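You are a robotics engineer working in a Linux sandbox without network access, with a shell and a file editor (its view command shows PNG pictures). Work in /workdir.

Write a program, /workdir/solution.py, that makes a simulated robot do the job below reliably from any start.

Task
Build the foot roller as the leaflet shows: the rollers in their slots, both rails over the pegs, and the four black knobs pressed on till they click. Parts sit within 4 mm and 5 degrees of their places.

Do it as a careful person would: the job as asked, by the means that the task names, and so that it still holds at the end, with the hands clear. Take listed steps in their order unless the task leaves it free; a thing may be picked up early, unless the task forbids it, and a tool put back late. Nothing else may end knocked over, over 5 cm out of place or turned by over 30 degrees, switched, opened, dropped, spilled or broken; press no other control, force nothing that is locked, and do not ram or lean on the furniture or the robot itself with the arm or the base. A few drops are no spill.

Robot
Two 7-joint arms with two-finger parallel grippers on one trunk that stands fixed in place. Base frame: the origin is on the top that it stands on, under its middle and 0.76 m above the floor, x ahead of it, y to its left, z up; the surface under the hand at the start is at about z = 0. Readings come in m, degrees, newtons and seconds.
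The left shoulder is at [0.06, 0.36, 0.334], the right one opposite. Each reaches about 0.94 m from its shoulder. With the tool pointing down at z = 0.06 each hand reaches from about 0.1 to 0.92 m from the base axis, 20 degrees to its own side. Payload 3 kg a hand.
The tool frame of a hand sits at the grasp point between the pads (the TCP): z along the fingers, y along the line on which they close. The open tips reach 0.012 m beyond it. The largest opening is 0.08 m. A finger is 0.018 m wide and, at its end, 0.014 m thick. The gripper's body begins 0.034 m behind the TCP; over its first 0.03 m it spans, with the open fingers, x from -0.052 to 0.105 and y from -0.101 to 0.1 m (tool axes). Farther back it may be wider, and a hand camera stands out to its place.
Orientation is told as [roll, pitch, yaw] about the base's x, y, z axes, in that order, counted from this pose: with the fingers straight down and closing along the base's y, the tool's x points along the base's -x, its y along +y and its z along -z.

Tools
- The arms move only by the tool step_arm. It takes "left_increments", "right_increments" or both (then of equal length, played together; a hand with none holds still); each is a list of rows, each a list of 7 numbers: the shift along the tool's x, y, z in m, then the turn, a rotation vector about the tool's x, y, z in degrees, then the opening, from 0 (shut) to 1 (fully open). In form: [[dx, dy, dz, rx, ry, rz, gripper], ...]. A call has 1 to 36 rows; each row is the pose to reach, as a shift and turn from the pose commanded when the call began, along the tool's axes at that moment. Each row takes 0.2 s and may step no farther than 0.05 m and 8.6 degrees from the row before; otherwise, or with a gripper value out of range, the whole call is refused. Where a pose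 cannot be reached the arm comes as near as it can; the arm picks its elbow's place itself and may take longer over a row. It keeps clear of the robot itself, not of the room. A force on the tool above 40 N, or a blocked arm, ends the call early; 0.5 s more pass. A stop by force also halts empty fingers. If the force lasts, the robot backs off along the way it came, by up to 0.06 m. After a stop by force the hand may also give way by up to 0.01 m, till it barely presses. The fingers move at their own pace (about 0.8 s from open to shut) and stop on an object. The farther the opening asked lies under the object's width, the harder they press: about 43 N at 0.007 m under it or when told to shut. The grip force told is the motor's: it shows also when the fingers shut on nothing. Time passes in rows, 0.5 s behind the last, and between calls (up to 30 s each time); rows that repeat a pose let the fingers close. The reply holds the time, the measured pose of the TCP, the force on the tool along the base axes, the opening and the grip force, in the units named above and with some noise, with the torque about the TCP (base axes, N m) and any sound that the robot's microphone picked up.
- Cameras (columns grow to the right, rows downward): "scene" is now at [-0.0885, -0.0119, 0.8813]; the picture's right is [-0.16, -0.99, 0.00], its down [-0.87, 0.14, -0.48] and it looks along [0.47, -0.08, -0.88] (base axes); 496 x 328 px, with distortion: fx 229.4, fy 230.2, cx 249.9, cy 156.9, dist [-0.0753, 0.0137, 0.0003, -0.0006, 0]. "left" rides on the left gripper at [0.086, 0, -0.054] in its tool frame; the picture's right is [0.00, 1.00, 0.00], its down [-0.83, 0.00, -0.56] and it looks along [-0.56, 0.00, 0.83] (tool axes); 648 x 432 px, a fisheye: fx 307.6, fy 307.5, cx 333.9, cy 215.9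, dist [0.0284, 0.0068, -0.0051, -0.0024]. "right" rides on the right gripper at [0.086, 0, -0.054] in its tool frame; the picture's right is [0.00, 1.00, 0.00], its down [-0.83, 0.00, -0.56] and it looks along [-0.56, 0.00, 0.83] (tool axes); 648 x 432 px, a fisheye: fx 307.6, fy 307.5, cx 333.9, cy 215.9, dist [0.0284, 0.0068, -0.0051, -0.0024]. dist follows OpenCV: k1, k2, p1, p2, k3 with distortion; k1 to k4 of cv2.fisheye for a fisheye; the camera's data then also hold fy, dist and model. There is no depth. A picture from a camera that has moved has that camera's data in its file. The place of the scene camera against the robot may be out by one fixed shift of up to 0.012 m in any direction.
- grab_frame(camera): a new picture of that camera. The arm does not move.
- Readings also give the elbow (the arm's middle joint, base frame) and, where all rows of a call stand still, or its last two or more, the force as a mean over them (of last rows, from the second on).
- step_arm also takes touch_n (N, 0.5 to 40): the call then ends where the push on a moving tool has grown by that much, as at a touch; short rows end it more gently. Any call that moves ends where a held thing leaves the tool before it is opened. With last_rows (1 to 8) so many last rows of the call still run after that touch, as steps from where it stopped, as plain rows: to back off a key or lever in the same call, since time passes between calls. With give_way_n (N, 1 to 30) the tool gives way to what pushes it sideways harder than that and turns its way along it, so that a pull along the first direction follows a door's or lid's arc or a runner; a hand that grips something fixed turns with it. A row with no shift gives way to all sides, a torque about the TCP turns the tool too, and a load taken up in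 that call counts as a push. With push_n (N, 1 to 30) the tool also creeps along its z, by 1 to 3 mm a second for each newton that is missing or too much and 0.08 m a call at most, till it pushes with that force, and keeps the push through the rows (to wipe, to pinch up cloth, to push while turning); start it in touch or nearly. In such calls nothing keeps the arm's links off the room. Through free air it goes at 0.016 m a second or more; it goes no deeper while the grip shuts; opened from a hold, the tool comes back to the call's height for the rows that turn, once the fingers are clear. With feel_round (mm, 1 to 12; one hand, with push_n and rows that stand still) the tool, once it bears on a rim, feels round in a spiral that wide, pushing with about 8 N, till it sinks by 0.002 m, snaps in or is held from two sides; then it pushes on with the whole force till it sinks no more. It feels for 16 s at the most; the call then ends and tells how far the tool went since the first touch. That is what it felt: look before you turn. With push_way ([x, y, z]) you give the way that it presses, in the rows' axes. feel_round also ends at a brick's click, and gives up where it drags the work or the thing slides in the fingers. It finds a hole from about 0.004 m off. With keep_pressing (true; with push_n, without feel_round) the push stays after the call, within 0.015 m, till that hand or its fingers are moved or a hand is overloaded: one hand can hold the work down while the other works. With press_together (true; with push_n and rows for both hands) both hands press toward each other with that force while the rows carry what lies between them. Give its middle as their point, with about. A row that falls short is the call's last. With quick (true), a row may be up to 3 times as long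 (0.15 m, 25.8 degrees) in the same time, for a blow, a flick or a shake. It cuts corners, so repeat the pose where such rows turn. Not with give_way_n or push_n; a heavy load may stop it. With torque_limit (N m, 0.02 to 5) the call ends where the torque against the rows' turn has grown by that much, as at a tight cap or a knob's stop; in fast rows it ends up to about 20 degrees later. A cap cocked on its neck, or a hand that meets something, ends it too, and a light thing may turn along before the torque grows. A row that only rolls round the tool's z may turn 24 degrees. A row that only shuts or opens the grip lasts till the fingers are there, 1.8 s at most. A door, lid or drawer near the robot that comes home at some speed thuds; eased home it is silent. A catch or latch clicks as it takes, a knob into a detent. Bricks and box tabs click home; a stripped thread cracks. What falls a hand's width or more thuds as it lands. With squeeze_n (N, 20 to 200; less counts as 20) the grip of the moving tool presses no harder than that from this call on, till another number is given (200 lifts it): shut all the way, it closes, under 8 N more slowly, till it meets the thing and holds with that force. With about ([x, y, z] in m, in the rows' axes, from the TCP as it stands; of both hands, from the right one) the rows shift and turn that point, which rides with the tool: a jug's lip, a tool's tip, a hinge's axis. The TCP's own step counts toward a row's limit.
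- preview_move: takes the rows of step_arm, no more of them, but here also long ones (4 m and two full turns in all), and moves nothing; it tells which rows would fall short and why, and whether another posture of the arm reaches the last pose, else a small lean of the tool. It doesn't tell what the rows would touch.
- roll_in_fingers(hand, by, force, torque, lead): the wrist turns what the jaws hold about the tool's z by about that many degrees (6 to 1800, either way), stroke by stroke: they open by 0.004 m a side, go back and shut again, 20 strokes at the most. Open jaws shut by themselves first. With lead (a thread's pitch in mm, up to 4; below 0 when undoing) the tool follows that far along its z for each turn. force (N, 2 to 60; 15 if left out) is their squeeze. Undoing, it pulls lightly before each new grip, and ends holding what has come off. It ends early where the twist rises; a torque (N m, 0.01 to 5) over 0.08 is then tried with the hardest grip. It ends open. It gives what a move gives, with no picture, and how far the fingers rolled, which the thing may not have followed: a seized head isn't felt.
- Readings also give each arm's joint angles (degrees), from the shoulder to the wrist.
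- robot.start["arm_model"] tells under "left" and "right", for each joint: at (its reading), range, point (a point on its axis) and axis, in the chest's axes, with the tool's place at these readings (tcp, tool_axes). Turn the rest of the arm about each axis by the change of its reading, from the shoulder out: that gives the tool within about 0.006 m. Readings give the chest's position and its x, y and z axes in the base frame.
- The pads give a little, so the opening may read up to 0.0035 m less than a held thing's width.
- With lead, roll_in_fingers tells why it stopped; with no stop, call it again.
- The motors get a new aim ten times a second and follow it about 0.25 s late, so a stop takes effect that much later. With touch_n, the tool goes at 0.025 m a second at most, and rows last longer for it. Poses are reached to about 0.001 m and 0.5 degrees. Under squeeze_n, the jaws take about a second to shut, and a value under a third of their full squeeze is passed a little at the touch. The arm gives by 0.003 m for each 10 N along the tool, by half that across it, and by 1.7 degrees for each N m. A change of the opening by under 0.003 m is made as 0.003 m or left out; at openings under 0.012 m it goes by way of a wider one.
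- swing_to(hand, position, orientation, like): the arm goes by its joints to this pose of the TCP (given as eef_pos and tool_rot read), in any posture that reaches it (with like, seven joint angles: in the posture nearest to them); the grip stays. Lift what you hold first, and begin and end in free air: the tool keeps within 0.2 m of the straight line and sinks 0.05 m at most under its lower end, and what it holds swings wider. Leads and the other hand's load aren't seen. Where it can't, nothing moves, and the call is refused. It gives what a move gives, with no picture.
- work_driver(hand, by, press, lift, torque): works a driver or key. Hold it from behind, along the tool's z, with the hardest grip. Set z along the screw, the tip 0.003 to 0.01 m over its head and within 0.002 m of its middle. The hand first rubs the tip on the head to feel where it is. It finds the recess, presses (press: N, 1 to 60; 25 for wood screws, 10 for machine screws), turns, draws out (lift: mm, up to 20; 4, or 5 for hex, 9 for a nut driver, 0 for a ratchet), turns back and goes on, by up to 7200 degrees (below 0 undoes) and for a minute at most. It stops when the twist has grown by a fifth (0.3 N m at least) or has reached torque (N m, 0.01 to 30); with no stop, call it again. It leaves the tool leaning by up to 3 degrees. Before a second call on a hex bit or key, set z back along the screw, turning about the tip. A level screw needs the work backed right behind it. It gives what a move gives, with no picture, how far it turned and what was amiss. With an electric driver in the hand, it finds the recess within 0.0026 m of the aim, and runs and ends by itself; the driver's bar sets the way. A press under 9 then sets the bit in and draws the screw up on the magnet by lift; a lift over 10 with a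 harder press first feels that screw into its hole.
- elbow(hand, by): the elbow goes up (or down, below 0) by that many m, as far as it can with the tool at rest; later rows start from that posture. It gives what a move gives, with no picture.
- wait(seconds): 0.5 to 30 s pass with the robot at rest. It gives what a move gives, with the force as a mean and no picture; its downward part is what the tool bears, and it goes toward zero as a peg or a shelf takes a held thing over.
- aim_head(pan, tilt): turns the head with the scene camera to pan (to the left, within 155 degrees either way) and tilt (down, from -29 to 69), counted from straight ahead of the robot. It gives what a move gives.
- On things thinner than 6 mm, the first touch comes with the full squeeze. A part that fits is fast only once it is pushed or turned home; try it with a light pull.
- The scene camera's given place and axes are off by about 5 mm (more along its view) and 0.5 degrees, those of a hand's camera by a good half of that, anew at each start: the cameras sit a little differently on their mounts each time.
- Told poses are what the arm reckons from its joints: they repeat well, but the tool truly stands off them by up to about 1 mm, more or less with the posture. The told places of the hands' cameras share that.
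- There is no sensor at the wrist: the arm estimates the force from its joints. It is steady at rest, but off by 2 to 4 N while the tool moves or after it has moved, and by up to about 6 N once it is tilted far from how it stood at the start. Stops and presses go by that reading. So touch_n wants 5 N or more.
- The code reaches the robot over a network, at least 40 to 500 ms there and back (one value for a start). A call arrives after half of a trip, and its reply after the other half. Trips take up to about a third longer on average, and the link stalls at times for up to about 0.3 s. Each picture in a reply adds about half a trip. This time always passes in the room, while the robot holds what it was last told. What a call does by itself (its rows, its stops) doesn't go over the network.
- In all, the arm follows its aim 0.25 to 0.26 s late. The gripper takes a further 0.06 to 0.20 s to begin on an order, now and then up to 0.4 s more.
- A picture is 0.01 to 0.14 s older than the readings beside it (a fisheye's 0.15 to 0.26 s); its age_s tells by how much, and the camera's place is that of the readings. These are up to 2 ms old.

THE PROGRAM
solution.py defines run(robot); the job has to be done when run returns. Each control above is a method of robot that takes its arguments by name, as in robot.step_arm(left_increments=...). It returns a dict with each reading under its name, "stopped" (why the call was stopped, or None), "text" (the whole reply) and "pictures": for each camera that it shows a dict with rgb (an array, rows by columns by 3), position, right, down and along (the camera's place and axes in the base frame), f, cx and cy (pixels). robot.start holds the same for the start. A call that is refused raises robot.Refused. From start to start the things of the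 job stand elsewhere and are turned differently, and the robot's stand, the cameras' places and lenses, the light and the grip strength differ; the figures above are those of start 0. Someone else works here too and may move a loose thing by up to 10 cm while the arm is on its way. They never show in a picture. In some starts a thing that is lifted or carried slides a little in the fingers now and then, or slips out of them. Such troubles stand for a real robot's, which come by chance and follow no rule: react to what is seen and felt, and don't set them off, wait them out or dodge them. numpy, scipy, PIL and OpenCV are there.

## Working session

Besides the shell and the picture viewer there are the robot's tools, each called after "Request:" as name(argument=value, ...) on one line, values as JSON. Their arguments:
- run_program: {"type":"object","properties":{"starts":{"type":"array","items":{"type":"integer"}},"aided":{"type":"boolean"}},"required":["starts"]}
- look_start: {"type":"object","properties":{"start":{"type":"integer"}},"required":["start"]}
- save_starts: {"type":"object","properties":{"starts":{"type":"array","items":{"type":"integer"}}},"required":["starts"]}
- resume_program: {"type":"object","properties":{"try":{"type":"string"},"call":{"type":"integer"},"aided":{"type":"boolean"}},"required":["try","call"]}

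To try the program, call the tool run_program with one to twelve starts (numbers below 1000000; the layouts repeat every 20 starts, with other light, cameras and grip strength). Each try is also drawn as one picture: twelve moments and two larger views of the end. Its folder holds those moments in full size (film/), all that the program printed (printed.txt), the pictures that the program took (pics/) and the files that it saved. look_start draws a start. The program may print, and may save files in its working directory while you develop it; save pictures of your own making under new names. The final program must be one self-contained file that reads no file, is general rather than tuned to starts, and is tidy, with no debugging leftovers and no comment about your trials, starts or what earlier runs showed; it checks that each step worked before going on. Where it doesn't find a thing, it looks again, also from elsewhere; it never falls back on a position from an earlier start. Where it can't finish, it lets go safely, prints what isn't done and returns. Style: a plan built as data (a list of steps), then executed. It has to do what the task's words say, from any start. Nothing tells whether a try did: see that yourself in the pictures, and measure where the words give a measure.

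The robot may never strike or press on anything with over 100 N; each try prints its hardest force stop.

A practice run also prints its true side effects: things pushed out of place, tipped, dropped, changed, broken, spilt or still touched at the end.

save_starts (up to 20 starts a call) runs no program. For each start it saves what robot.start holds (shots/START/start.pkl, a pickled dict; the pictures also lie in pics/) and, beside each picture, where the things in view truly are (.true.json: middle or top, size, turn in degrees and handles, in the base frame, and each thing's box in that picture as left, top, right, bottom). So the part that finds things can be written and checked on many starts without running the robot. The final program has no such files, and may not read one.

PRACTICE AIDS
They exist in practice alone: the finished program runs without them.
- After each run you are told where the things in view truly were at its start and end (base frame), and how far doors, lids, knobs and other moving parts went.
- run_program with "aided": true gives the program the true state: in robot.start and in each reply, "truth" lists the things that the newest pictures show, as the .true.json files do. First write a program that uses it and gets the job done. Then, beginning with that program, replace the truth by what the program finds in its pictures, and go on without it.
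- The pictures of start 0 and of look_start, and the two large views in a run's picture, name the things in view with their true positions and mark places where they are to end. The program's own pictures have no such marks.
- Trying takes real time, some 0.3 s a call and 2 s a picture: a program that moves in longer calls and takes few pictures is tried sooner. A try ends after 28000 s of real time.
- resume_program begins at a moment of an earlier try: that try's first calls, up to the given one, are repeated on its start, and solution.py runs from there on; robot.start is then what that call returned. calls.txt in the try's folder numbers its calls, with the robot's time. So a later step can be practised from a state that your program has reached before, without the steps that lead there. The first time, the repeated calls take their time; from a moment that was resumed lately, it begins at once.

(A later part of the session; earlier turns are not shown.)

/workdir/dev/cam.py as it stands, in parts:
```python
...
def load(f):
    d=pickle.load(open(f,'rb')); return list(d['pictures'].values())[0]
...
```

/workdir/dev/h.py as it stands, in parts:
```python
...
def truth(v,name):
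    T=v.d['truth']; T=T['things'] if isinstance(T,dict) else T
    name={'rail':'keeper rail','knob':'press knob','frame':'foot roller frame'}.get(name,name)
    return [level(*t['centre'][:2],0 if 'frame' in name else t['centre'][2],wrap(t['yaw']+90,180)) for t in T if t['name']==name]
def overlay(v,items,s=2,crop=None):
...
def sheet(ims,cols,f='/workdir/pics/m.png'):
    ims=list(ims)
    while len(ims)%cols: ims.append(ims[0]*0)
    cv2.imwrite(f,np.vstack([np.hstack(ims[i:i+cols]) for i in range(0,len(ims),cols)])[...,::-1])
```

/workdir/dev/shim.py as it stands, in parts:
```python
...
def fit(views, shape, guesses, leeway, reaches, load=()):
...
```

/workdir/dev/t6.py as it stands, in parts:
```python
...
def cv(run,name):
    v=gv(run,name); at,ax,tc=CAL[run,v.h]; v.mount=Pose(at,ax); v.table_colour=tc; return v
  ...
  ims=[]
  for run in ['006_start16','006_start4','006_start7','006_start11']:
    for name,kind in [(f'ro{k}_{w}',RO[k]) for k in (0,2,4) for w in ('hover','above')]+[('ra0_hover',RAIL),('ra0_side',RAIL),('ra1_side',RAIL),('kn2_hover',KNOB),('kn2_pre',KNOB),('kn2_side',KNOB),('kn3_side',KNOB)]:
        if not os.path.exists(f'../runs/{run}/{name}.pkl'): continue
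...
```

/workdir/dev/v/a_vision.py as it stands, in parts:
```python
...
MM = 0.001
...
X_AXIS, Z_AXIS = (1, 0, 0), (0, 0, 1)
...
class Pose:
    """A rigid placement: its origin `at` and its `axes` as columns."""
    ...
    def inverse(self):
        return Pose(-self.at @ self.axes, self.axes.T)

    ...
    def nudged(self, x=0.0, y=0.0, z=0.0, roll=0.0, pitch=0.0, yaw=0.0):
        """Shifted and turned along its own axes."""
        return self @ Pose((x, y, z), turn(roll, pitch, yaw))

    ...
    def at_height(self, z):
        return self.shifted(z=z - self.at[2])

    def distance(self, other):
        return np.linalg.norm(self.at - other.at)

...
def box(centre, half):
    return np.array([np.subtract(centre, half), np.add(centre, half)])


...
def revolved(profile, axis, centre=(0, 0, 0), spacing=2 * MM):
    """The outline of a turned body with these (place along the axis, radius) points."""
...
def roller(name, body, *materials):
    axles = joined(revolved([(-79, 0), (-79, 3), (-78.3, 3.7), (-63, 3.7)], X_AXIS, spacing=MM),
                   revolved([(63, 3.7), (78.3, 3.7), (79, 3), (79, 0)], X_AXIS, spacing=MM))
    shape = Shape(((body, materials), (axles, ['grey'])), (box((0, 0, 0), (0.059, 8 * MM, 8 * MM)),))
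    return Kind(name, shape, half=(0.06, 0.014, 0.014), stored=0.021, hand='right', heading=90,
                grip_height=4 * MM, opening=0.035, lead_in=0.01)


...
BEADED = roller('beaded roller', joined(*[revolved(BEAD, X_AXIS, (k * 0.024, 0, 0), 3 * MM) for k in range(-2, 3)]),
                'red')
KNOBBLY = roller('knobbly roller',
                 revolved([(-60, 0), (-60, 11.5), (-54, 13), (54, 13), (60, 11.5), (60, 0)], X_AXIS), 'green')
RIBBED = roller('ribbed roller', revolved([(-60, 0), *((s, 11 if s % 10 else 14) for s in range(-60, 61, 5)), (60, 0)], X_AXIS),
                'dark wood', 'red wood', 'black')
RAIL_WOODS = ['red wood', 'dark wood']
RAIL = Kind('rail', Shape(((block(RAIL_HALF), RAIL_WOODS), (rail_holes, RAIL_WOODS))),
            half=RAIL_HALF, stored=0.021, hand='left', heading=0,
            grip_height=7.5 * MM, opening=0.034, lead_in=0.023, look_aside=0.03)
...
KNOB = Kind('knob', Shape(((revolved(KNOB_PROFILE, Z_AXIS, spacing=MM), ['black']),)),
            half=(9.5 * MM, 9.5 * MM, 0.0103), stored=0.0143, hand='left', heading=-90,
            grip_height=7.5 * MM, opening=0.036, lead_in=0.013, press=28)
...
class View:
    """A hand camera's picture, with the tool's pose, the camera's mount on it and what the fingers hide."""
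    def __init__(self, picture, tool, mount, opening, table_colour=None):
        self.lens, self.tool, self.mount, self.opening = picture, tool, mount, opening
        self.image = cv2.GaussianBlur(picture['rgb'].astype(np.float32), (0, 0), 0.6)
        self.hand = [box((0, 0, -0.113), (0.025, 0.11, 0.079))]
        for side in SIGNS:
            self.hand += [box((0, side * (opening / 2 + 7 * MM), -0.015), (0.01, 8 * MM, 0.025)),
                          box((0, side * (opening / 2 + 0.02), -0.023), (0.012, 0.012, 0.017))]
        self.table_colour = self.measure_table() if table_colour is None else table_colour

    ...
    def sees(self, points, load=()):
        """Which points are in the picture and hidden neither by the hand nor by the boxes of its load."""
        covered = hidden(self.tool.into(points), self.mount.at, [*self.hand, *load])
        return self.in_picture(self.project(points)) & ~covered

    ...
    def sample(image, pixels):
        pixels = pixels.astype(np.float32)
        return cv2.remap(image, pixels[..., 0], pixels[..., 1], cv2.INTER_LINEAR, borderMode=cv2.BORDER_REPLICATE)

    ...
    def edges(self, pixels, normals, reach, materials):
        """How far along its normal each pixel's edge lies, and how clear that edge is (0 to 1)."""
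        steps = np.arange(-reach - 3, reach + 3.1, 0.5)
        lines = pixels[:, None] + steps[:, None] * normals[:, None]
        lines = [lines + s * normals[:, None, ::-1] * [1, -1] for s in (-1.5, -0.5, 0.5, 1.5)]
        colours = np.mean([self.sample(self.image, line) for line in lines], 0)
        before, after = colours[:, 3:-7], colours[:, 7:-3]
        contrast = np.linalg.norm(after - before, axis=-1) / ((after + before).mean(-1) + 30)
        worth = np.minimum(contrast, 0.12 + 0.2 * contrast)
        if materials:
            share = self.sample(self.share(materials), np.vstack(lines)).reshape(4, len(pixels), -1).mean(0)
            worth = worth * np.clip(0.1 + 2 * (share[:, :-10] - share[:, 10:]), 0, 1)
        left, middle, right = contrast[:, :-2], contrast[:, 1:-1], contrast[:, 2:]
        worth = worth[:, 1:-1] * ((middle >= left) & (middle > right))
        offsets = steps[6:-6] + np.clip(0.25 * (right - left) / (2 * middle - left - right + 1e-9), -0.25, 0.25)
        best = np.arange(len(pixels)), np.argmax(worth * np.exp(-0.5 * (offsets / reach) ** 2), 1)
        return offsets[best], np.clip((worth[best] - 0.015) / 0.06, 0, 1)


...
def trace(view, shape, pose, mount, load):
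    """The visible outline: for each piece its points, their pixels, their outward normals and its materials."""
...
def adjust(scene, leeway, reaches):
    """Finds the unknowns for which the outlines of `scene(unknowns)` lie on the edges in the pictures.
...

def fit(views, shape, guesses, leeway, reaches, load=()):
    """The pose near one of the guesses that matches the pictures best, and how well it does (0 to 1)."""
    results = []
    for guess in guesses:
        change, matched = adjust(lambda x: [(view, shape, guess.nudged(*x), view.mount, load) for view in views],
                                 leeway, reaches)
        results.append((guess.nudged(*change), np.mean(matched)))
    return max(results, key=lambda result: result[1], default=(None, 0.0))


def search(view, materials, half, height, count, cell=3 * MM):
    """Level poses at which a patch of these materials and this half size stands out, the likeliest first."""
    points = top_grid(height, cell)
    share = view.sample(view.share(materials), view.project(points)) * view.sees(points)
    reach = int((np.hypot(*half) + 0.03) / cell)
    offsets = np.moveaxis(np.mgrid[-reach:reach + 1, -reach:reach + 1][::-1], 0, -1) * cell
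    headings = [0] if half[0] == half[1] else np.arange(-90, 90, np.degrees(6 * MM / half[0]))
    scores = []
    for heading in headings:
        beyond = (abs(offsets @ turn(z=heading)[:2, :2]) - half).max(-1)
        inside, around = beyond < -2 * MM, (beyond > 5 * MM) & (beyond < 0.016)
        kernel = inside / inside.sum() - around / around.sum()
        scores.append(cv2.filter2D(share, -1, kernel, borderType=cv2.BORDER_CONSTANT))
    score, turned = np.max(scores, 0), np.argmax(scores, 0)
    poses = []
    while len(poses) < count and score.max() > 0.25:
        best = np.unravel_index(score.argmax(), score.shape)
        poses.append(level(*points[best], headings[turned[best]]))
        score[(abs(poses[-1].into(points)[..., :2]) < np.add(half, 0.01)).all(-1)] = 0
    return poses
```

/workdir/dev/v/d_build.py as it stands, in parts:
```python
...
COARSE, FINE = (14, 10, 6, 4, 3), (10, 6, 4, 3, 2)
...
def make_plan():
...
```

View /workdir/runs/009_start0/film.png

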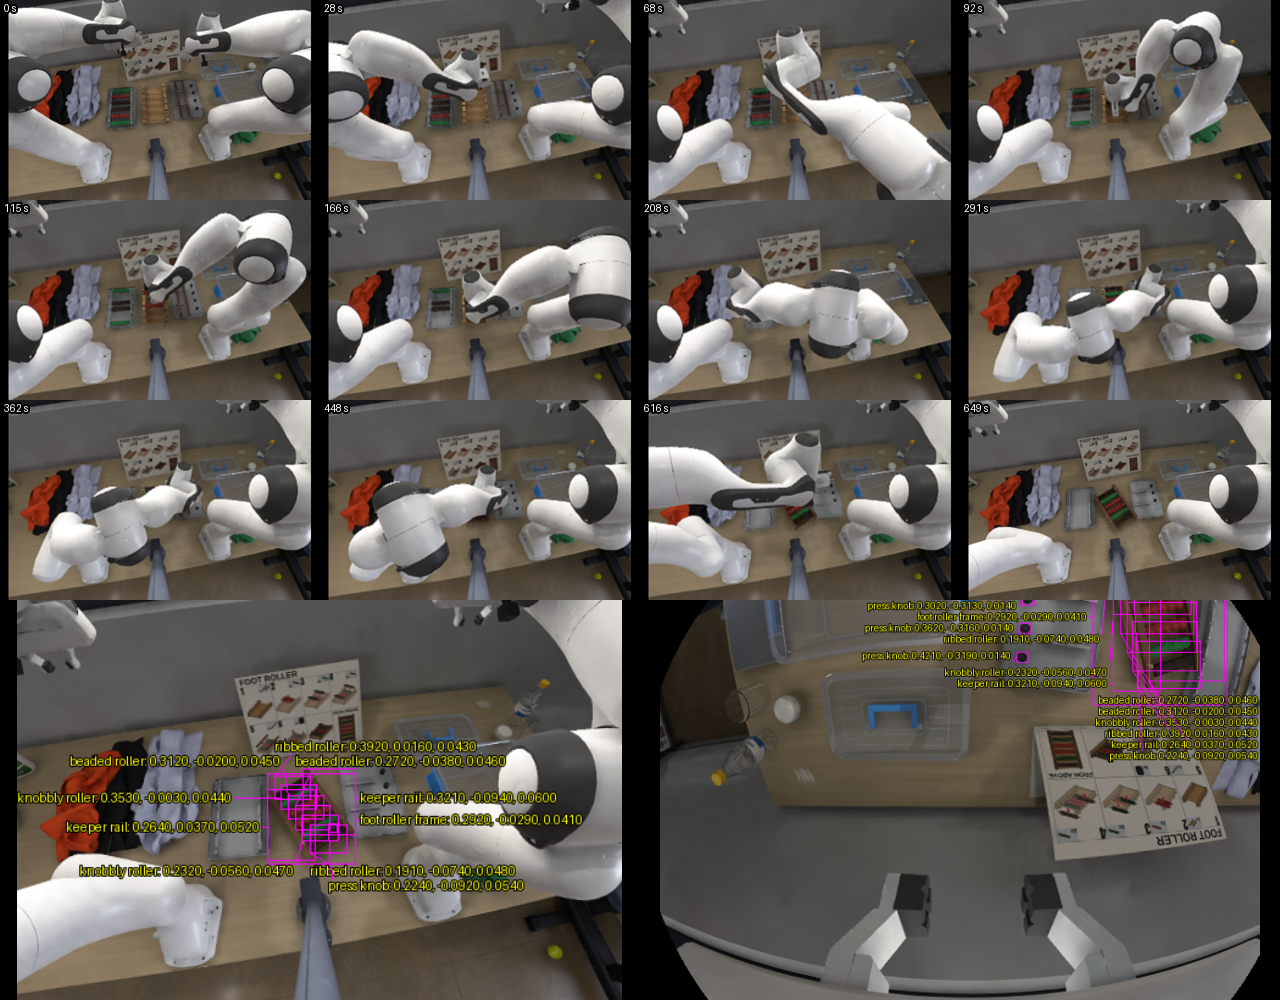

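```bash
cd /workdir; cat > dev/lg.sh <<'E'
#!/bin/bash
# lg.sh run from-pattern count
grep -v "find_parts.* q0\.[0-3]" /workdir/runs/$1/log.txt | sed 's/stopped in row \([0-9]*\) ([a-z]* hand): the force on the tool changed/touch@\1/; s/  */ /g; s/-0\. /0 /g; s/ 0\. / 0 /g; s/\[ /[/g; s/ \]/]/g' | grep -A${3:-60} -m1 -- "$2" | cut -c1-${4:-170}
E
chmod +x dev/lg.sh; dev/lg.sh 009_start0 "STEP the rail" 42; echo ...; dev/lg.sh 009_start0 "STEP the knob at" 45 220
```

```text
STEP the rail at +0, -72 mm on the frame t 266.0
 v48 spot_frame frame q0.90 at [321.3 -34.2 0.6] h-4.3 d [-1.4 -3.3 0.6] [-0.1 -0.1 1.] err [0.3 0.8 0.6] -0.3
 v48 find_parts rail q0.83 at [335.4 -250.5 20.7] h-2.8 d [0.4 -0.5 -0.3] [0 -0.1 0] err [0.4 0.5 -0.3] 0.2
 v48 find_parts rail q0.91 at [337.9 -196. 22.1] h-3.0 d [-0.1 0 1.1] [0 0.6 -0.2] err [-0.1 1. 1.1] -0.0
 grip left h-3 lean 0 seat h-0 [-19.3, -29.5, 67.5, 123.8, 28.9, 70.9, 35.1]
 v49 take rail q1.00 at [334.4 -251.3 21.2] h-2.8 d [-0.9 -0.8 0.5] [0 0 -0.] err [-0.6 -0.3 0.2] 0.2
 v50 take rail q0.98 at [334.4 -251.1 21.2] h-2.9 d [0 0.1 0] [0 0 -0.] err [-0.6 -0.1 0.2] 0.1
 t293 l {'touch_n': 10} at [334.9 -251.2 28.5] off [0.5 -0.1 -0.2] F [-1.4, 1.1, 1.0] op 33.6 
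 t295 l at [334.9 -251.2 28.6] off [0. 0 0.1] F [-1.4, 1.0, 1.0] op 17.1 
 v51 measure_grip rail q0.92 at [315. -135.8 97.6] h-4.7 d [0.2 0 0.2] [0 -0.3 0] err [0 0.2 0.6] 0.3
 v51 track_frame frame q0.90 at [320.5 -33.8 0.3] h-4.6 d [-0.9 0.3 0.3] [0.1 -0.1 -0.3] err [-0.5 1.2 0.3] -0.6
 v52 measure_grip rail q0.98 at [309. -105.4 81.1] h-4.8 d [-4.8 0 0.6] [0 -0.6 -0.1] err [-5. 0.6 1.1] 0.2
 v52 track_frame frame q0.76 at [319.2 -33.9 0.5] h-4.8 d [-1.3 -0.2 0.5] [0.2 -0.1 -0.2] err [-1.8 1.1 0.5] -0.8
 t306 l {'touch_n': 8} at [320.2 -106.5 79.7] off [0.4 -0.5 28.8] F [-0.9, 0.3, 0.8] op 17.1 touch@3 
 height over 23.8
 v53 measure_grip rail q0.95 at [307.3 -134.8 97.1] h-4.5 d [-5. -0.1 -0.6] [0. 0.6 0.1] err [-9.7 0.2 0.1] 0.5
 v53 track_frame frame q0.89 at [320.2 -34.1 0.3] h-4.5 d [-0.3 -0.3 0.3] [0 -0.1 0.1] err [-0.8 0.9 0.3] -0.5
 v54 measure_grip rail q0.97 at [314.6 -106.3 79.5] h-4.3 d [0.1 0.1 -0.3] [0 0.1 0] err [-10.4 0.7 -0.5] -0.3
 v54 track_frame frame q0.90 at [320. -34.9 0.4] h-4.3 d [-0.1 -0.8 0.4] [0.2 0 0.2] err [-1. 0.1 0.4] -0.3
 t317 l {'touch_n': 8} at [324.8 -106.8 79.8] off [0.4 -0.1 27.8] F [-0.7, 1.6, 1.7] op 17.1 touch@4 
 height over 22.8
 v55 measure_grip rail q0.96 at [315.2 -135.5 98.3] h-4.7 d [2.7 -0.1 1.] [0 -1.3 -0.1] err [-6.8 0.5 0.3] 0.3
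 v55 track_frame frame q0.97 at [320.1 -34.4 0.3] h-4.3 d [-0.1 -0.3 0.3] [0.2 -0.2 0.2] err [-0.9 0.6 0.3] -0.3
 v56 measure_grip rail q0.95 at [314.7 -106.2 79.7] h-4.2 d [0 0.1 -0.6] [0 0.9 0.1] err [-7.3 0.8 0.7] -0.2
 v56 track_frame frame q0.92 at [319.6 -34.7 0.6] h-4.4 d [-0.5 -0.3 0.6] [0.2 -0.1 -0.2] err [-1.4 0.3 0.6] -0.4
 t327 l {'touch_n': 8} at [322. -107.2 79.6] off [0.1 -0.3 28.3] F [-2.2, 0.5, 2.6] op 17.1 touch@3 
 height over 23.3
 v57 measure_grip rail q0.92 at [319.9 -137.6 96.7] h-4.2 d [7.1 0 -0.2] [0 -0.3 0] err [-0.1 -0.6 -0.3] -0.2
 v57 track_frame frame q0.96 at [320.2 -34.4 0.3] h-4.4 d [0.2 0 0.3] [0.1 -0.2 -0.1] err [-0.8 0.6 0.3] -0.4
 v58 measure_grip rail q0.93 at [304.5 -105.5 80.4] h-4.2 d [-10. 0.1 -0.1] [0 0.4 0] err [-10.5 0.5 0.4] -0.2
 v58 track_frame frame q0.82 at [319.7 -34.1 0.6] h-4.7 d [-0.6 0.3 0.6] [0.2 -0.1 -0.4] err [-1.3 0.9 0.6] -0.7
 t338 l {'touch_n': 8} at [324.4 -107.3 79.6] off [-0.4 -0.1 27.9] F [-2.2, 1.2, 3.2] op 17.1 touch@4 
 height over 22.9
the rail at +0, -72 mm on the frame: the rail does not go into its seat
 t346 l {'touch_n': 8} at [344.7 -252.3 28.5] off [0.1 -0.6 9.8] F [-0.5, 2.1, 2.2] op 17.1 touch@10 
 t348 l at [344.7 -252.3 28.5] off [0. 0 0.] F [-0.3, 1.9, 1.6] op 33.9 
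 v60 spot_frame frame q0.86 at [319.9 -34.4 -1.] h-4.5 d [-2.8 -3.7 -1.] [-0.2 0 0.8] err [-1.1 0.6 -1.] -0.5
 v60 find_parts rail q0.96 at [336.8 -195.4 24.9] h-3.3 d [-1.3 0.5 3.9] [0 1.1 -0.5] err [-1.2 1.6 3.9] -0.3
 v60 find_parts rail q0.89 at [344.8 -251. 22.2] h-3.3 d [-2.3 1.9 1.2] [0 0.8 -0.5] err [-0.2 1. 1.2] -0.3
 v60 find_parts rail q0.55 at [514.9 -256.8 25.6] h-2.8 d [17.7 3. 4.6] [0. 1.2 0.1] err [169.9 -4.8 4.6] 0.2
 grip left h-3 lean 0 seat h-0 [-2.4, -32.9, 57.5, 135.6, 30.0, 66.3, 37.5]
 v61 take rail q1.00 at [337.3 -197.4 22.8] h-2.9 d [0.7 -2. -2.1] [0 -0.2 0.4] err [-0.7 -0.4 1.8] 0.1
 v62 take rail q0.98 at [337.3 -197.4 21.8] h-2.9 d [0 0 -1.] [0 -0.5 0] err [-0.7 -0.4 0.8] 0.1
...
STEP the knob at -88, -72 mm on the frame t 486.5
 v84 spot_frame frame q0.90 at [320.8 -34.3 0.3] h-4.5 d [1.1 -3.2 0.3] [-0.1 0 0.8] err [-0.2 0.7 0.3] -0.5
 v84 find_parts knob q1.00 at [427. -324.1 6.] h0.0 d [8. -8.1 -8.3] [0 0 0.] err [6. -5.1 -8.] 0.0
 v84 find_parts knob q1.00 at [243.5 -314.2 6.2] h0.0 d [1.5 -7.2 -8.1] [0 0 0.] err [1.5 -5.2 -7.8] 0.0
 v84 find_parts knob q1.00 at [365.7 -320.4 6.7] h0.0 d [6.7 -7.4 -7.6] [0 0 0.] err [3.7 -4.4 -7.3] 0.0
 v84 find_parts knob q1.00 at [304.7 -317.7 5.7] h0.0 d [5.7 -10.7 -8.6] [0 0 0.] err [2.7 -4.7 -8.3] 0.0
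 grip left h-105 lean 8 seat h-0 [-3.1, -33.4, 58.1, 135.5, 30.6, 67.0, 37.4]
 v85 take knob q1.00 at [240.7 -312.2 10.1] h-105.0 d [-1.2 -3.2 4.] [0 0. -0.] err [-1.3 -3.2 -3.9] 0.0
 v86 take knob q0.96 at [241.1 -310.9 12.3] h-105.0 d [-1.3 0 2.2] [0 0 -0.] err [-0.9 -1.9 -1.7] 0.0
 t507 l {'touch_n': 10} at [241. -310.9 20.3] off [-0.1 0 0.5] F [-0.2, 1.5, 1.5] op 37.1 
 t509 l at [241. -310.9 20.4] off [0. 0 0.1] F [-0.2, 1.5, 1.4] op 17.7 
 v87 measure_grip knob q0.90 at [227.8 -98.6 103.3] h-4.6 d [0.5 0.1 0.6] [0 0. -0.] err [1.8 0.4 -1.7] 0.0
 v87 track_frame frame q0.85 at [320.3 -34.1 0.4] h-4.2 d [-0.5 0.2 0.4] [0 0.1 0.3] err [-0.7 0.9 0.4] -0.2
 v88 measure_grip knob q0.97 at [227. -99.2 86.1] h-4.1 d [-0.1 -0.1 0] [0 0 -0.] err [2. -0.2 -0.9] 0.0
 v88 track_frame frame q0.82 at [320.2 -34. 0.4] h-4.3 d [-0.1 0 0.4] [0.1 0.1 -0.1] err [-0.8 1. 0.4] -0.3
 t522 l {'touch_n': 8} at [227.3 -99.6 81.8] off [0.4 -0.3 14.3] F [0.0, 1.2, 1.1] op 17.7 touch@5 
 height over 9.3
 v89 measure_grip knob q0.84 at [227. -99.2 102.6] h-4.6 d [-0.1 0.1 0.2] [0 0. -0.] err [2. -0.2 -1.4] 0.0
 v89 track_frame frame q0.85 at [320.1 -34.3 0.4] h-4.3 d [-0.3 -0.2 0.4] [-0.1 0 -0.1] err [0.1 0.7 0.4] -0.3
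 v90 measure_grip knob q0.98 at [226.8 -98.9 86.1] h-4.6 d [-0.1 0 0] [0 0 -0.] err [1.8 0.1 -0.9] 0.0
 v90 track_frame frame q0.80 at [319.7 -34.2 0.2] h-4.4 d [-0.3 0.1 0.2] [0 0.1 -0.1] err [-0.3 0.8 0.2] -0.4
 t532 l {'touch_n': 8} at [227. -99.7 71.9] off [0.4 -0.3 4.6] F [-0.6, 1.7, 1.7] op 17.7 touch@9 
 height over -0.4
 t534 l {'touch_n': 28} at [227.5 -99.5 70.1] off [0.9 -0.1 9.8] F [-0.3, 10.2, 26.0] op 17.7 heard: snap
 t537 l at [227.2 -99. 70.] off [-0.3 0.5 -0.1] F [-1.8, 1.4, 0.6] op 35.7 
 t539 l at [226.3 -99.6 125.7] off [-0.9 -0.6 -9.3] F [-0.2, 1.0, 0.8] op 35.7 
the knob at -88, -72 mm on the frame: the left hand did not get to [0.2 -0.1 0.1]: out of reach
 v92 spot_frame frame q0.88 at [319.3 -34.3 0.3] h-4.9 d [-0.4 -3.3 0.3] [-0.1 -0.1 0.4] err [0.3 0.7 0.3] 0.1
 v92 find_parts knob q0.97 at [226.3 -99.7 60.1] h0.0 d [-12.7 3.3 45.8] [0 0 0.] err [0.3 -0.7 -4.9] 0.0
 v92 find_parts knob q1.00 at [304.7 -318.2 5.6] h0.0 d [5.7 -8.2 -8.7] [0 0 0.] err [2.7 -5.2 -8.4] 0.0
 v92 find_parts knob q1.00 at [366.1 -321.3 6.] h0.0 d [7.1 -8.3 -8.3] [0 0 0.] err [4.1 -5.3 -8.] 0.0
 v92 find_parts knob q1.00 at [428. -325.6 4.7] h0.0 d [6. -6.6 -9.6] [0 0 0.] err [7. -6.6 -9.3] 0.0
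 v92 find_parts knob q0.64 at [446.7 405.9 4.9] h0.0 d [0.7 -1.1 -9.4] [0 0 0.] err [220.7 504.9 -60.1] 0.0
 grip left h-90 lean 0 seat h-0 [40.7, -17.6, 19.4, 137.0, 7.1, 59.8, 55.7]
 v93 take knob q0.94 at [225.6 -102.2 59.4] h-90.0 d [2.5 -0.8 -0.7] [0 0 0.] err [-0.4 -3.2 -5.6] 0.0
 v94 take knob q0.95 at [225.5 -101.5 61.4] h-90.0 d [-0.7 -0.1 2.] [0 0. -0.] err [-0.5 -2.5 -3.6] 0.0
 t555 l {'touch_n': 10} at [225.2 -101.3 69.5] off [-0.3 0.2 0.6] F [-1.0, 0.1, 0.2] op 35.7 
 t557 l at [225.4 -101.3 69.7] off [0.2 0 0.2] F [-1.1, 0.1, 0.7] op 17.7 
 t562 l at [224.7 -98.7 136.8] off [-0.4 -0.4 1.8] F [-2.4, 2.2, 1.0] op 17.7 heard: pop
 t564 l at [225.1 -97.8 109.2] off [0 0.5 -1.8] F [-1.2, 1.8, 0.5] op 17.7 
 v95 measure_grip knob q0.44 at [226.9 -97.8 101.1] h-4.9 d [1.6 0.1 0.2] [0 0 -0.] err [2.9 0.2 -1.9] 0.0
 v95 track_frame frame q0.27 at [319.1 -35.1 -1.3] h-6.1 d [-0.1 -0.9 -1.3] [-0.1 -0.2 -1.2] err [27.1 -6.1 -1.3] -30.1
 v97 spot_frame frame q0.87 at [292. -29.2 8.7] h23.8 d [-0.2 2. 8.7] [-0.3 0.3 -0.8] err [0 -0.2 8.7] -0.2
 v98 measure_grip knob q0.52 at [242.3 -128.5 112.2] h24.1 d [1.6 0.4 -0.4] [0 0 0.] err [4.3 2.5 -2.8] 0.0
 v98 track_frame frame q0.50 at [291.2 -28.8 5.1] h23.7 d [-0.5 0.7 5.1] [-0.3 0.7 -0.1] err [-0.8 0.2 5.1] -0.3
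 v100 spot_frame frame q0.88 at [291.6 -29. 8.9] h23.9 d [-0.4 2.4 8.9] [-0.3 0.3 -0.7] err [-0.4 0 8.9] -0.1
```

```bash
cd /workdir/dev; cat >> h.py <<'E'
KINDS={k.name:k for k in (BEADED,KNOBBLY,RIBBED,RAIL,KNOB)}
def lv(run,n):
    d=pickle.load(open(f'/workdir/runs/{run}/v{n:03d}.pkl','rb')); v=View(d['picture'],Pose(*d['tool']),Pose(*d['mount']),d['opening'],d['tc']); v.d=d; v.h=d['hand']
    v.frame=d['frame'] and Pose(*d['frame']); v.fitted=[s for s in make_plan() if hasattr(s,'kind')][:d['fitted']]
    if d['load']: v.kind=KINDS[d['load'][0]]; v.grip=Pose(*d['load'][1])
    return v
def near(v,kind,p=None): return min(truth(v,kind.name),key=lambda t:t.distance(p or v.tool))
def rel(a,b):
    d=a.inverse()@b; return np.r_[d.at*1000,Rotation.from_matrix(d.axes).as_rotvec(degrees=True)]
E
cat > t13.py <<'E'
from h import *
ims=[]
for n in (51,52,54,58):
    v=lv('009_start0',n); T=near(v,RAIL); P,q=fit([v],RAIL.shape,[T],(3*MM,.3*MM,MM,.01,1,.3),(10,6,4,3)); print(rel(T,P),q)
    ims.append(overlay(v,[(RAIL.shape,P,())],1.8,(200,0,220,432)))
sheet(ims,4)
E
OMP_NUM_THREADS=1 python t13.py; grep -n "53[4-9]\.\|54[01]\." ../runs/009_start0/calls.txt; grep -c . ../runs/009_start0/calls.txt; awk '{print $4}' ../runs/009_start0/calls.txt | sort | uniq -c
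```

```text
[-0.   0.2  0.6 -0.  -0.7  0.3] 0.9161184210526316
[-0.3  0.2  0.5 -0.  -0.1  0.2] 0.9099264705882353
[-0.8 -0.  -0.4 -0.  -0.1 -0.2] 0.8932291666666667
[-0.6 -0.2  0.2  0.   0.3 -0.1] 0.851923076923077
361:361 534.5 s step_arm
362:362 537.2 s step_arm
363:363 539.1 s step_arm
364:364 541.1 s step_arm
365:365 541.4 s grab_frame
440
      5 elbow
    114 grab_frame
     34 preview_move
    287 step_arm
```

View /workdir/pics/m.png

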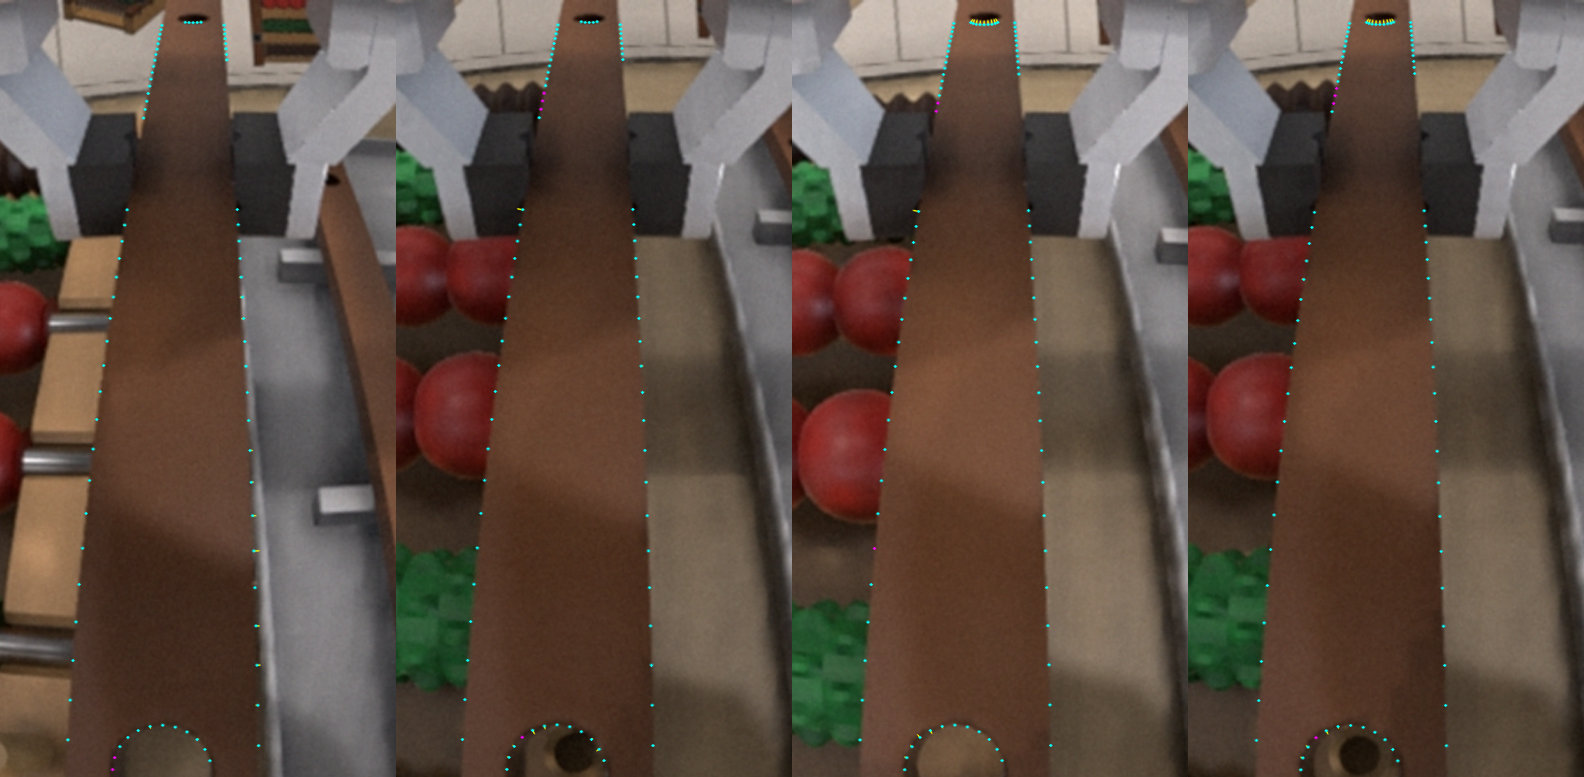

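```bash
cd /workdir/dev; python - <<'E'
s=open('v/a_vision.py').read()
old=s[s.index("        contrast = np.linalg.norm(after - before"):s.index("        offsets = steps[6:-6]")]
new='''        jump = np.linalg.norm(after - before, axis=-1)
        contrast = jump / ((after + before).mean(-1) + 30)
        worth = np.minimum(contrast, 0.12 + 0.2 * contrast)
        if materials:
            share = self.sample(self.share(materials), np.vstack(lines)).reshape(4, len(pixels), -1).mean(0)
            worth = worth * np.clip(0.1 + 2 * (share[:, :-10] - share[:, 10:]), 0, 1)
        left, middle, right = jump[:, :-2], jump[:, 1:-1], jump[:, 2:]
        worth = worth[:, 1:-1] * ((middle >= left) & (middle > right))
'''
s=s.replace(old,new)
a=s.index("def fit(views"); b=s.index("def search(")
s=s[:a]+'''def fit(views, shape, guesses, leeway, reaches, load=()):
    """The pose near one of the guesses that matches the pictures best, and how well it does (0 to 1).

    The first guess is the likeliest: another one has to match clearly better.
    """
    results = []
    for guess in guesses:
        change, matched = adjust(lambda x: [(view, shape, guess.nudged(*x), view.mount, load) for view in views],
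                                 leeway, reaches)
        pieces = max(len(matched), len(views) * min(2, len(shape.pieces)))
        results.append((guess.nudged(*change), sum(matched) / pieces))
    return max(results, key=lambda result: result[1] + 0.07 * (result is results[0]), default=(None, 0.0))


'''+s[b:]
s=s.replace("box((0, 0, -0.113), (0.025, 0.11, 0.079))","box((0, 0, -0.113), (0.03, 0.11, 0.079))")
s=s.replace("RIBBED = roller('ribbed roller', revolved([(-60, 0), *((s, 11 if s % 10 else 14) for s in range(-60, 61, 5)), (60, 0)], X_AXIS),\n                'dark wood', 'red wood', 'black')",
"RIBS = [(-60, 0), *((place, 11 if place % 10 else 14) for place in range(-60, 61, 5)), (60, 0)]\nRIBBED = roller('ribbed roller', revolved(RIBS, X_AXIS), 'dark wood', 'red wood', 'black')")
open('v/a_vision.py','w').write(s)
E
cat > t14.py <<'E'
from h import *
from t6 import cv
sets=[[lv('009_start0',n) for n in ns] for ns in ((83,84),(85,86))]+[[cv(r,'kn2_hover'),cv(r,'kn2_pre')] for r in ('006_start16','006_start4','006_start7')]
for vs in sets:
    for T in truth(vs[-1],'knob'):
        if T.at[2]>.02 or not all(v.sees(T.at) for v in vs): continue
        T=T.at_height(.0143); P,q=fit(vs,KNOB.shape,[T],(.01,.01,.015,.01,.01,.01),COARSE)
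        offs=[]
        for v in vs:
            P1,_=fit([v],KNOB.shape,[T],(.01,.01,.00001,.01,.01,.01),COARSE)
            (pts,px,n,m),=trace(v,KNOB.shape,P1,v.mount,()); o,w=v.edges(px,n,2,m); loc=pts[:,2]
            offs.append('[%s] top %.2f side %.2f bottom %.2f px'%(rel(T,P1)[:2],o[loc>.005].mean(),o[abs(loc+.0025)<.007].mean(),o[loc<-.01].mean()))
        print(rel(T,P)[:3],'%.2f'%q,*offs)
E
OMP_NUM_THREADS=1 python t14.py
```

```text
[ 0.7 -2.2 -3.9] 1.00 [[-0.2  0.2]] top -0.43 side -0.14 bottom -0.42 px [[-0.1  0.4]] top -0.45 side -0.16 bottom -0.43 px
[ 1.3 -1.7 -4.4] 1.00 [[-0.5  1. ]] top -0.48 side -0.17 bottom -0.47 px [[-0.4  1.3]] top -0.45 side -0.15 bottom -0.46 px
[ 1.4 -1.3 -3.4] 1.00 [[-0.3  0.7]] top -0.47 side -0.10 bottom -0.50 px [[-0.6  1.1]] top -0.49 side -0.14 bottom -0.47 px
[ 2.7 -1.4 -3.5] 1.00 [[0.4 0.7]] top -0.47 side -0.24 bottom -0.43 px [[0.1 0.9]] top -0.55 side -0.17 bottom -0.52 px
[-0.6 -1.  -1. ] 0.96 [[-0.5 -0.3]] top -0.17 side -0.11 bottom -0.05 px [[-0.5 -0.1]] top -0.86 side 0.04 bottom -0.35 px
[-0.4  0.3 -0.5] 1.00 [[-0.7  0.7]] top -0.16 side -0.05 bottom -0.09 px [[-0.6  0.8]] top -0.33 side 0.19 bottom -0.28 px
[ 0.   0.2 -0.6] 1.00 [[-0.6  0.7]] top -0.26 side 0.26 bottom -0.25 px [[-0.5  0.8]] top -0.45 side 0.39 bottom -0.43 px
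[-1.2 -0.2 -0.9] 1.00 [[-0.4  0.2]] top -0.19 side 0.15 bottom -0.15 px [[-0.2  0.6]] top -0.36 side 0.25 bottom -0.30 px
[-0.7 -0.2 -0.6] 1.00 [[-0.5  0.1]] top -0.16 side 0.09 bottom -0.13 px [[-0.3  0.4]] top -0.16 side 0.22 bottom -0.05 px
[-0.3 -0.5 -0.8] 1.00 [[-0.5 -0.1]] top -0.10 side -0.06 bottom -0.07 px [[-0.2  0.2]] top -0.12 side 0.07 bottom -0.10 px
[-0.1 -0.5 -0.5] 1.00 [[-0.5 -0.4]] top -0.20 side 0.02 bottom -0.16 px [[-0.2 -0. ]] top -0.17 side 0.16 bottom -0.08 px
[-0.2 -0.4 -1.1] 0.97 [[0.6 0.2]] top -0.18 side 0.10 bottom -0.12 px [[0.7 0.4]] top -0.52 side 0.18 bottom -0.39 px
[-0.  -0.2 -0.9] 1.00 [[0.1 0.3]] top -0.12 side -0.08 bottom -0.09 px [[-0.2  0.6]] top -0.21 side 0.24 bottom -0.19 px
[ 0.4 -1.  -1.2] 1.00 [[ 0.  -0.3]] top -0.15 side 0.09 bottom -0.10 px [[-0.5  0.1]] top -0.26 side 0.24 bottom -0.26 px
[-2.1 -0.9 -2.4] 0.98 [[-0.6  0.3]] top -0.20 side 0.15 bottom -0.15 px [[0.6 1. ]] top -0.43 side 0.18 bottom -0.30 px
[-0.7 -0.3 -1.5] 1.00 [[-0.5  0.4]] top -0.18 side -0.01 bottom -0.09 px [[0.4 0.9]] top -0.18 side 0.12 bottom -0.07 px
[-0.   0.1 -0.9] 0.99 [[-0.5  0.5]] top -0.24 side -0.35 bottom -0.21 px [[0.3 0.8]] top -0.12 side -0.11 bottom -0.10 px
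[-0.3  0.9  0.5] 1.00 [[-0.8  0.7]] top -0.29 side -0.00 bottom -0.26 px [[0.3 0.5]] top -0.20 side 0.09 bottom -0.12 px
```

```bash
cd /workdir; grep -h -B2 -A1 "feel\|felt" runs/006_start16/printed.txt runs/006_start4/printed.txt | cut -c1-330 | sed 's/ T \[.*\] op/ op/; s/ J \[[^]]*\]//' | tail -32
```

```text
(no output)
```

```bash
cd /workdir; grep -A8 "HELD kn[23]\|HELD ra0" runs/006_start16/printed.txt | cut -c1-420 | sed 's/ T \[.*\] op/ op/; s/ J \[[^]]*\]//'
```

```text
HELD ra0 keeper rail [ 0.4 -0.6 -5.9] yaw -96.0 tilt 0 op 0.0174 [0.319, -0.027, 0.104]
left t 158.7 want [ 0.3161 -0.0558  0.0829] got [0.3163, -0.0567, 0.0825] [0.0, 0.1, -6.0] F [0.8, 0.1, -0.8] op 0.0174 24.2 stop None []
left t 161.1 want [ 0.3161 -0.0558  0.0519] got [0.3164, -0.0558, 0.0563] [-0.2, 0.0, -5.9] F [2.6, 0.2, 1.5] op 0.0174 25.4 stop stopped in row 8 (left hand): the force on the tool changed by as much as was asked; the commanded pose now lies on the row's line, as far along as the tool got []
left t 170.9 want None got [0.3195, -0.0514, 0.0561] [0.1, 0.0, -7.4] F [-0.2, 0.3, 1.0] op 0.0174 24.8 stop stopped in row 2 (left hand): the force on the tool passed its limit at 40 N (the readings are from after the stop); the commanded pose is now the measured one []
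   >> the left tool went since the first touch: [0.0029, 0.0046, 0.0001]
left t 172.1 want [ 0.3195 -0.0514  0.0561] got [0.3193, -0.0512, 0.0562] [0.0, 0.0, -5.8] F [0.3, 3.4, -0.2] op 0.0282 0.1 stop None []
left t 173.7 want [ 0.3165 -0.0564  0.13  ] got [0.3165, -0.0562, 0.1305] [0.0, 0.0, -5.8] F [1.9, -0.3, 0.3] op 0.0282 0.0 stop None []
SNAP ra0_after
MOVED foot roller frame [0.309, -0.128, 0.034] [0.309, -0.122, 0.034] -96.0 -97.0 0
--
HELD kn2 press knob [ 0.2 -0.2 -6.6] yaw -7.0 tilt 0 op 0.0183 [0.387, -0.204, 0.103]
right t 256.5 want [ 0.3866 -0.2039  0.0886] got [0.3875, -0.2036, 0.0892] [-0.2, -0.1, -7.1] F [-0.2, 1.1, 0.4] op 0.0183 24.8 stop None []
right t 258.4 want [ 0.3866 -0.2039  0.0686] got [0.3861, -0.2054, 0.072] [-0.3, 0.4, -6.7] F [0.1, -0.9, -3.7] op 0.0183 24.7 stop stopped in row 6 (right hand): the force on the tool changed by as much as was asked; the commanded pose now lies on the row's line, as far along as the tool got []
   >> heard: snap
right t 275.3 want None got [0.385, -0.2031, 0.0691] [0.0, 0.0, -8.6] F [-4.8, 0.3, 5.9] op 0.0183 24.9 stop None []
   >> the right tool went since the first touch: [-0.0015, 0.0021, -0.0028]
right t 276.9 want [ 0.385  -0.2031  0.0691] got [0.3863, -0.2032, 0.0681] [0.0, -0.1, -6.3] F [0.7, 1.3, 0.4] op 0.0304 0.1 stop None []
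right t 278.5 want [ 0.3868 -0.2041  0.14  ] got [0.3868, -0.2039, 0.1399] [-0.3, 0.3, -6.8] F [0.5, 1.6, -0.9] op 0.0304 0.0 stop None []
IK [ 16. -22.   0. 167.  -0.  34.  96.] 0.0
--
HELD kn3 press knob [-0.7  0.3 -7.9] yaw 71.0 tilt 0 op 0.018 [0.402, -0.059, 0.102]
right t 297.2 want [ 0.4041 -0.0601  0.0899] got [0.4045, -0.0603, 0.0905] [-0.1, 0.0, 81.9] F [-1.0, 0.9, -0.8] op 0.018 24.8 stop None []
right t 299.1 want [ 0.4041 -0.0601  0.0699] got [0.4047, -0.06, 0.074] [0.3, 0.0, 82.2] F [-1.1, -0.6, 2.0] op 0.018 25.3 stop stopped in row 6 (right hand): the force on the tool changed by as much as was asked; the commanded pose now lies on the row's line, as far along as the tool got []
right t 316.3 want None got [0.4057, -0.0632, 0.0729] [0.1, -0.3, 83.1] F [3.9, 5.5, 4.8] op 0.0177 25.1 stop None []
   >> the right tool went since the first touch: [0.0013, -0.0036, -0.0009]
right t 317.9 want [ 0.4057 -0.0632  0.0729] got [0.4038, -0.0657, 0.0703] [0.1, 0.2, 81.2] F [0.1, 2.1, -0.3] op 0.0295 0.1 stop None []
right t 319.5 want [ 0.4034 -0.0598  0.14  ] got [0.4035, -0.06, 0.1402] [0.0, 0.1, 81.8] F [0.1, 1.1, -0.8] op 0.0295 0.0 stop None []
right t 320.8 want [ 0.307 -0.119  0.18 ] got [0.3072, -0.1183, 0.1789] [0.0, 0.2, 82.0] F [0.0, 1.0, -1.0] op 0.08 0.0 stop None []
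SNAP all_done
```

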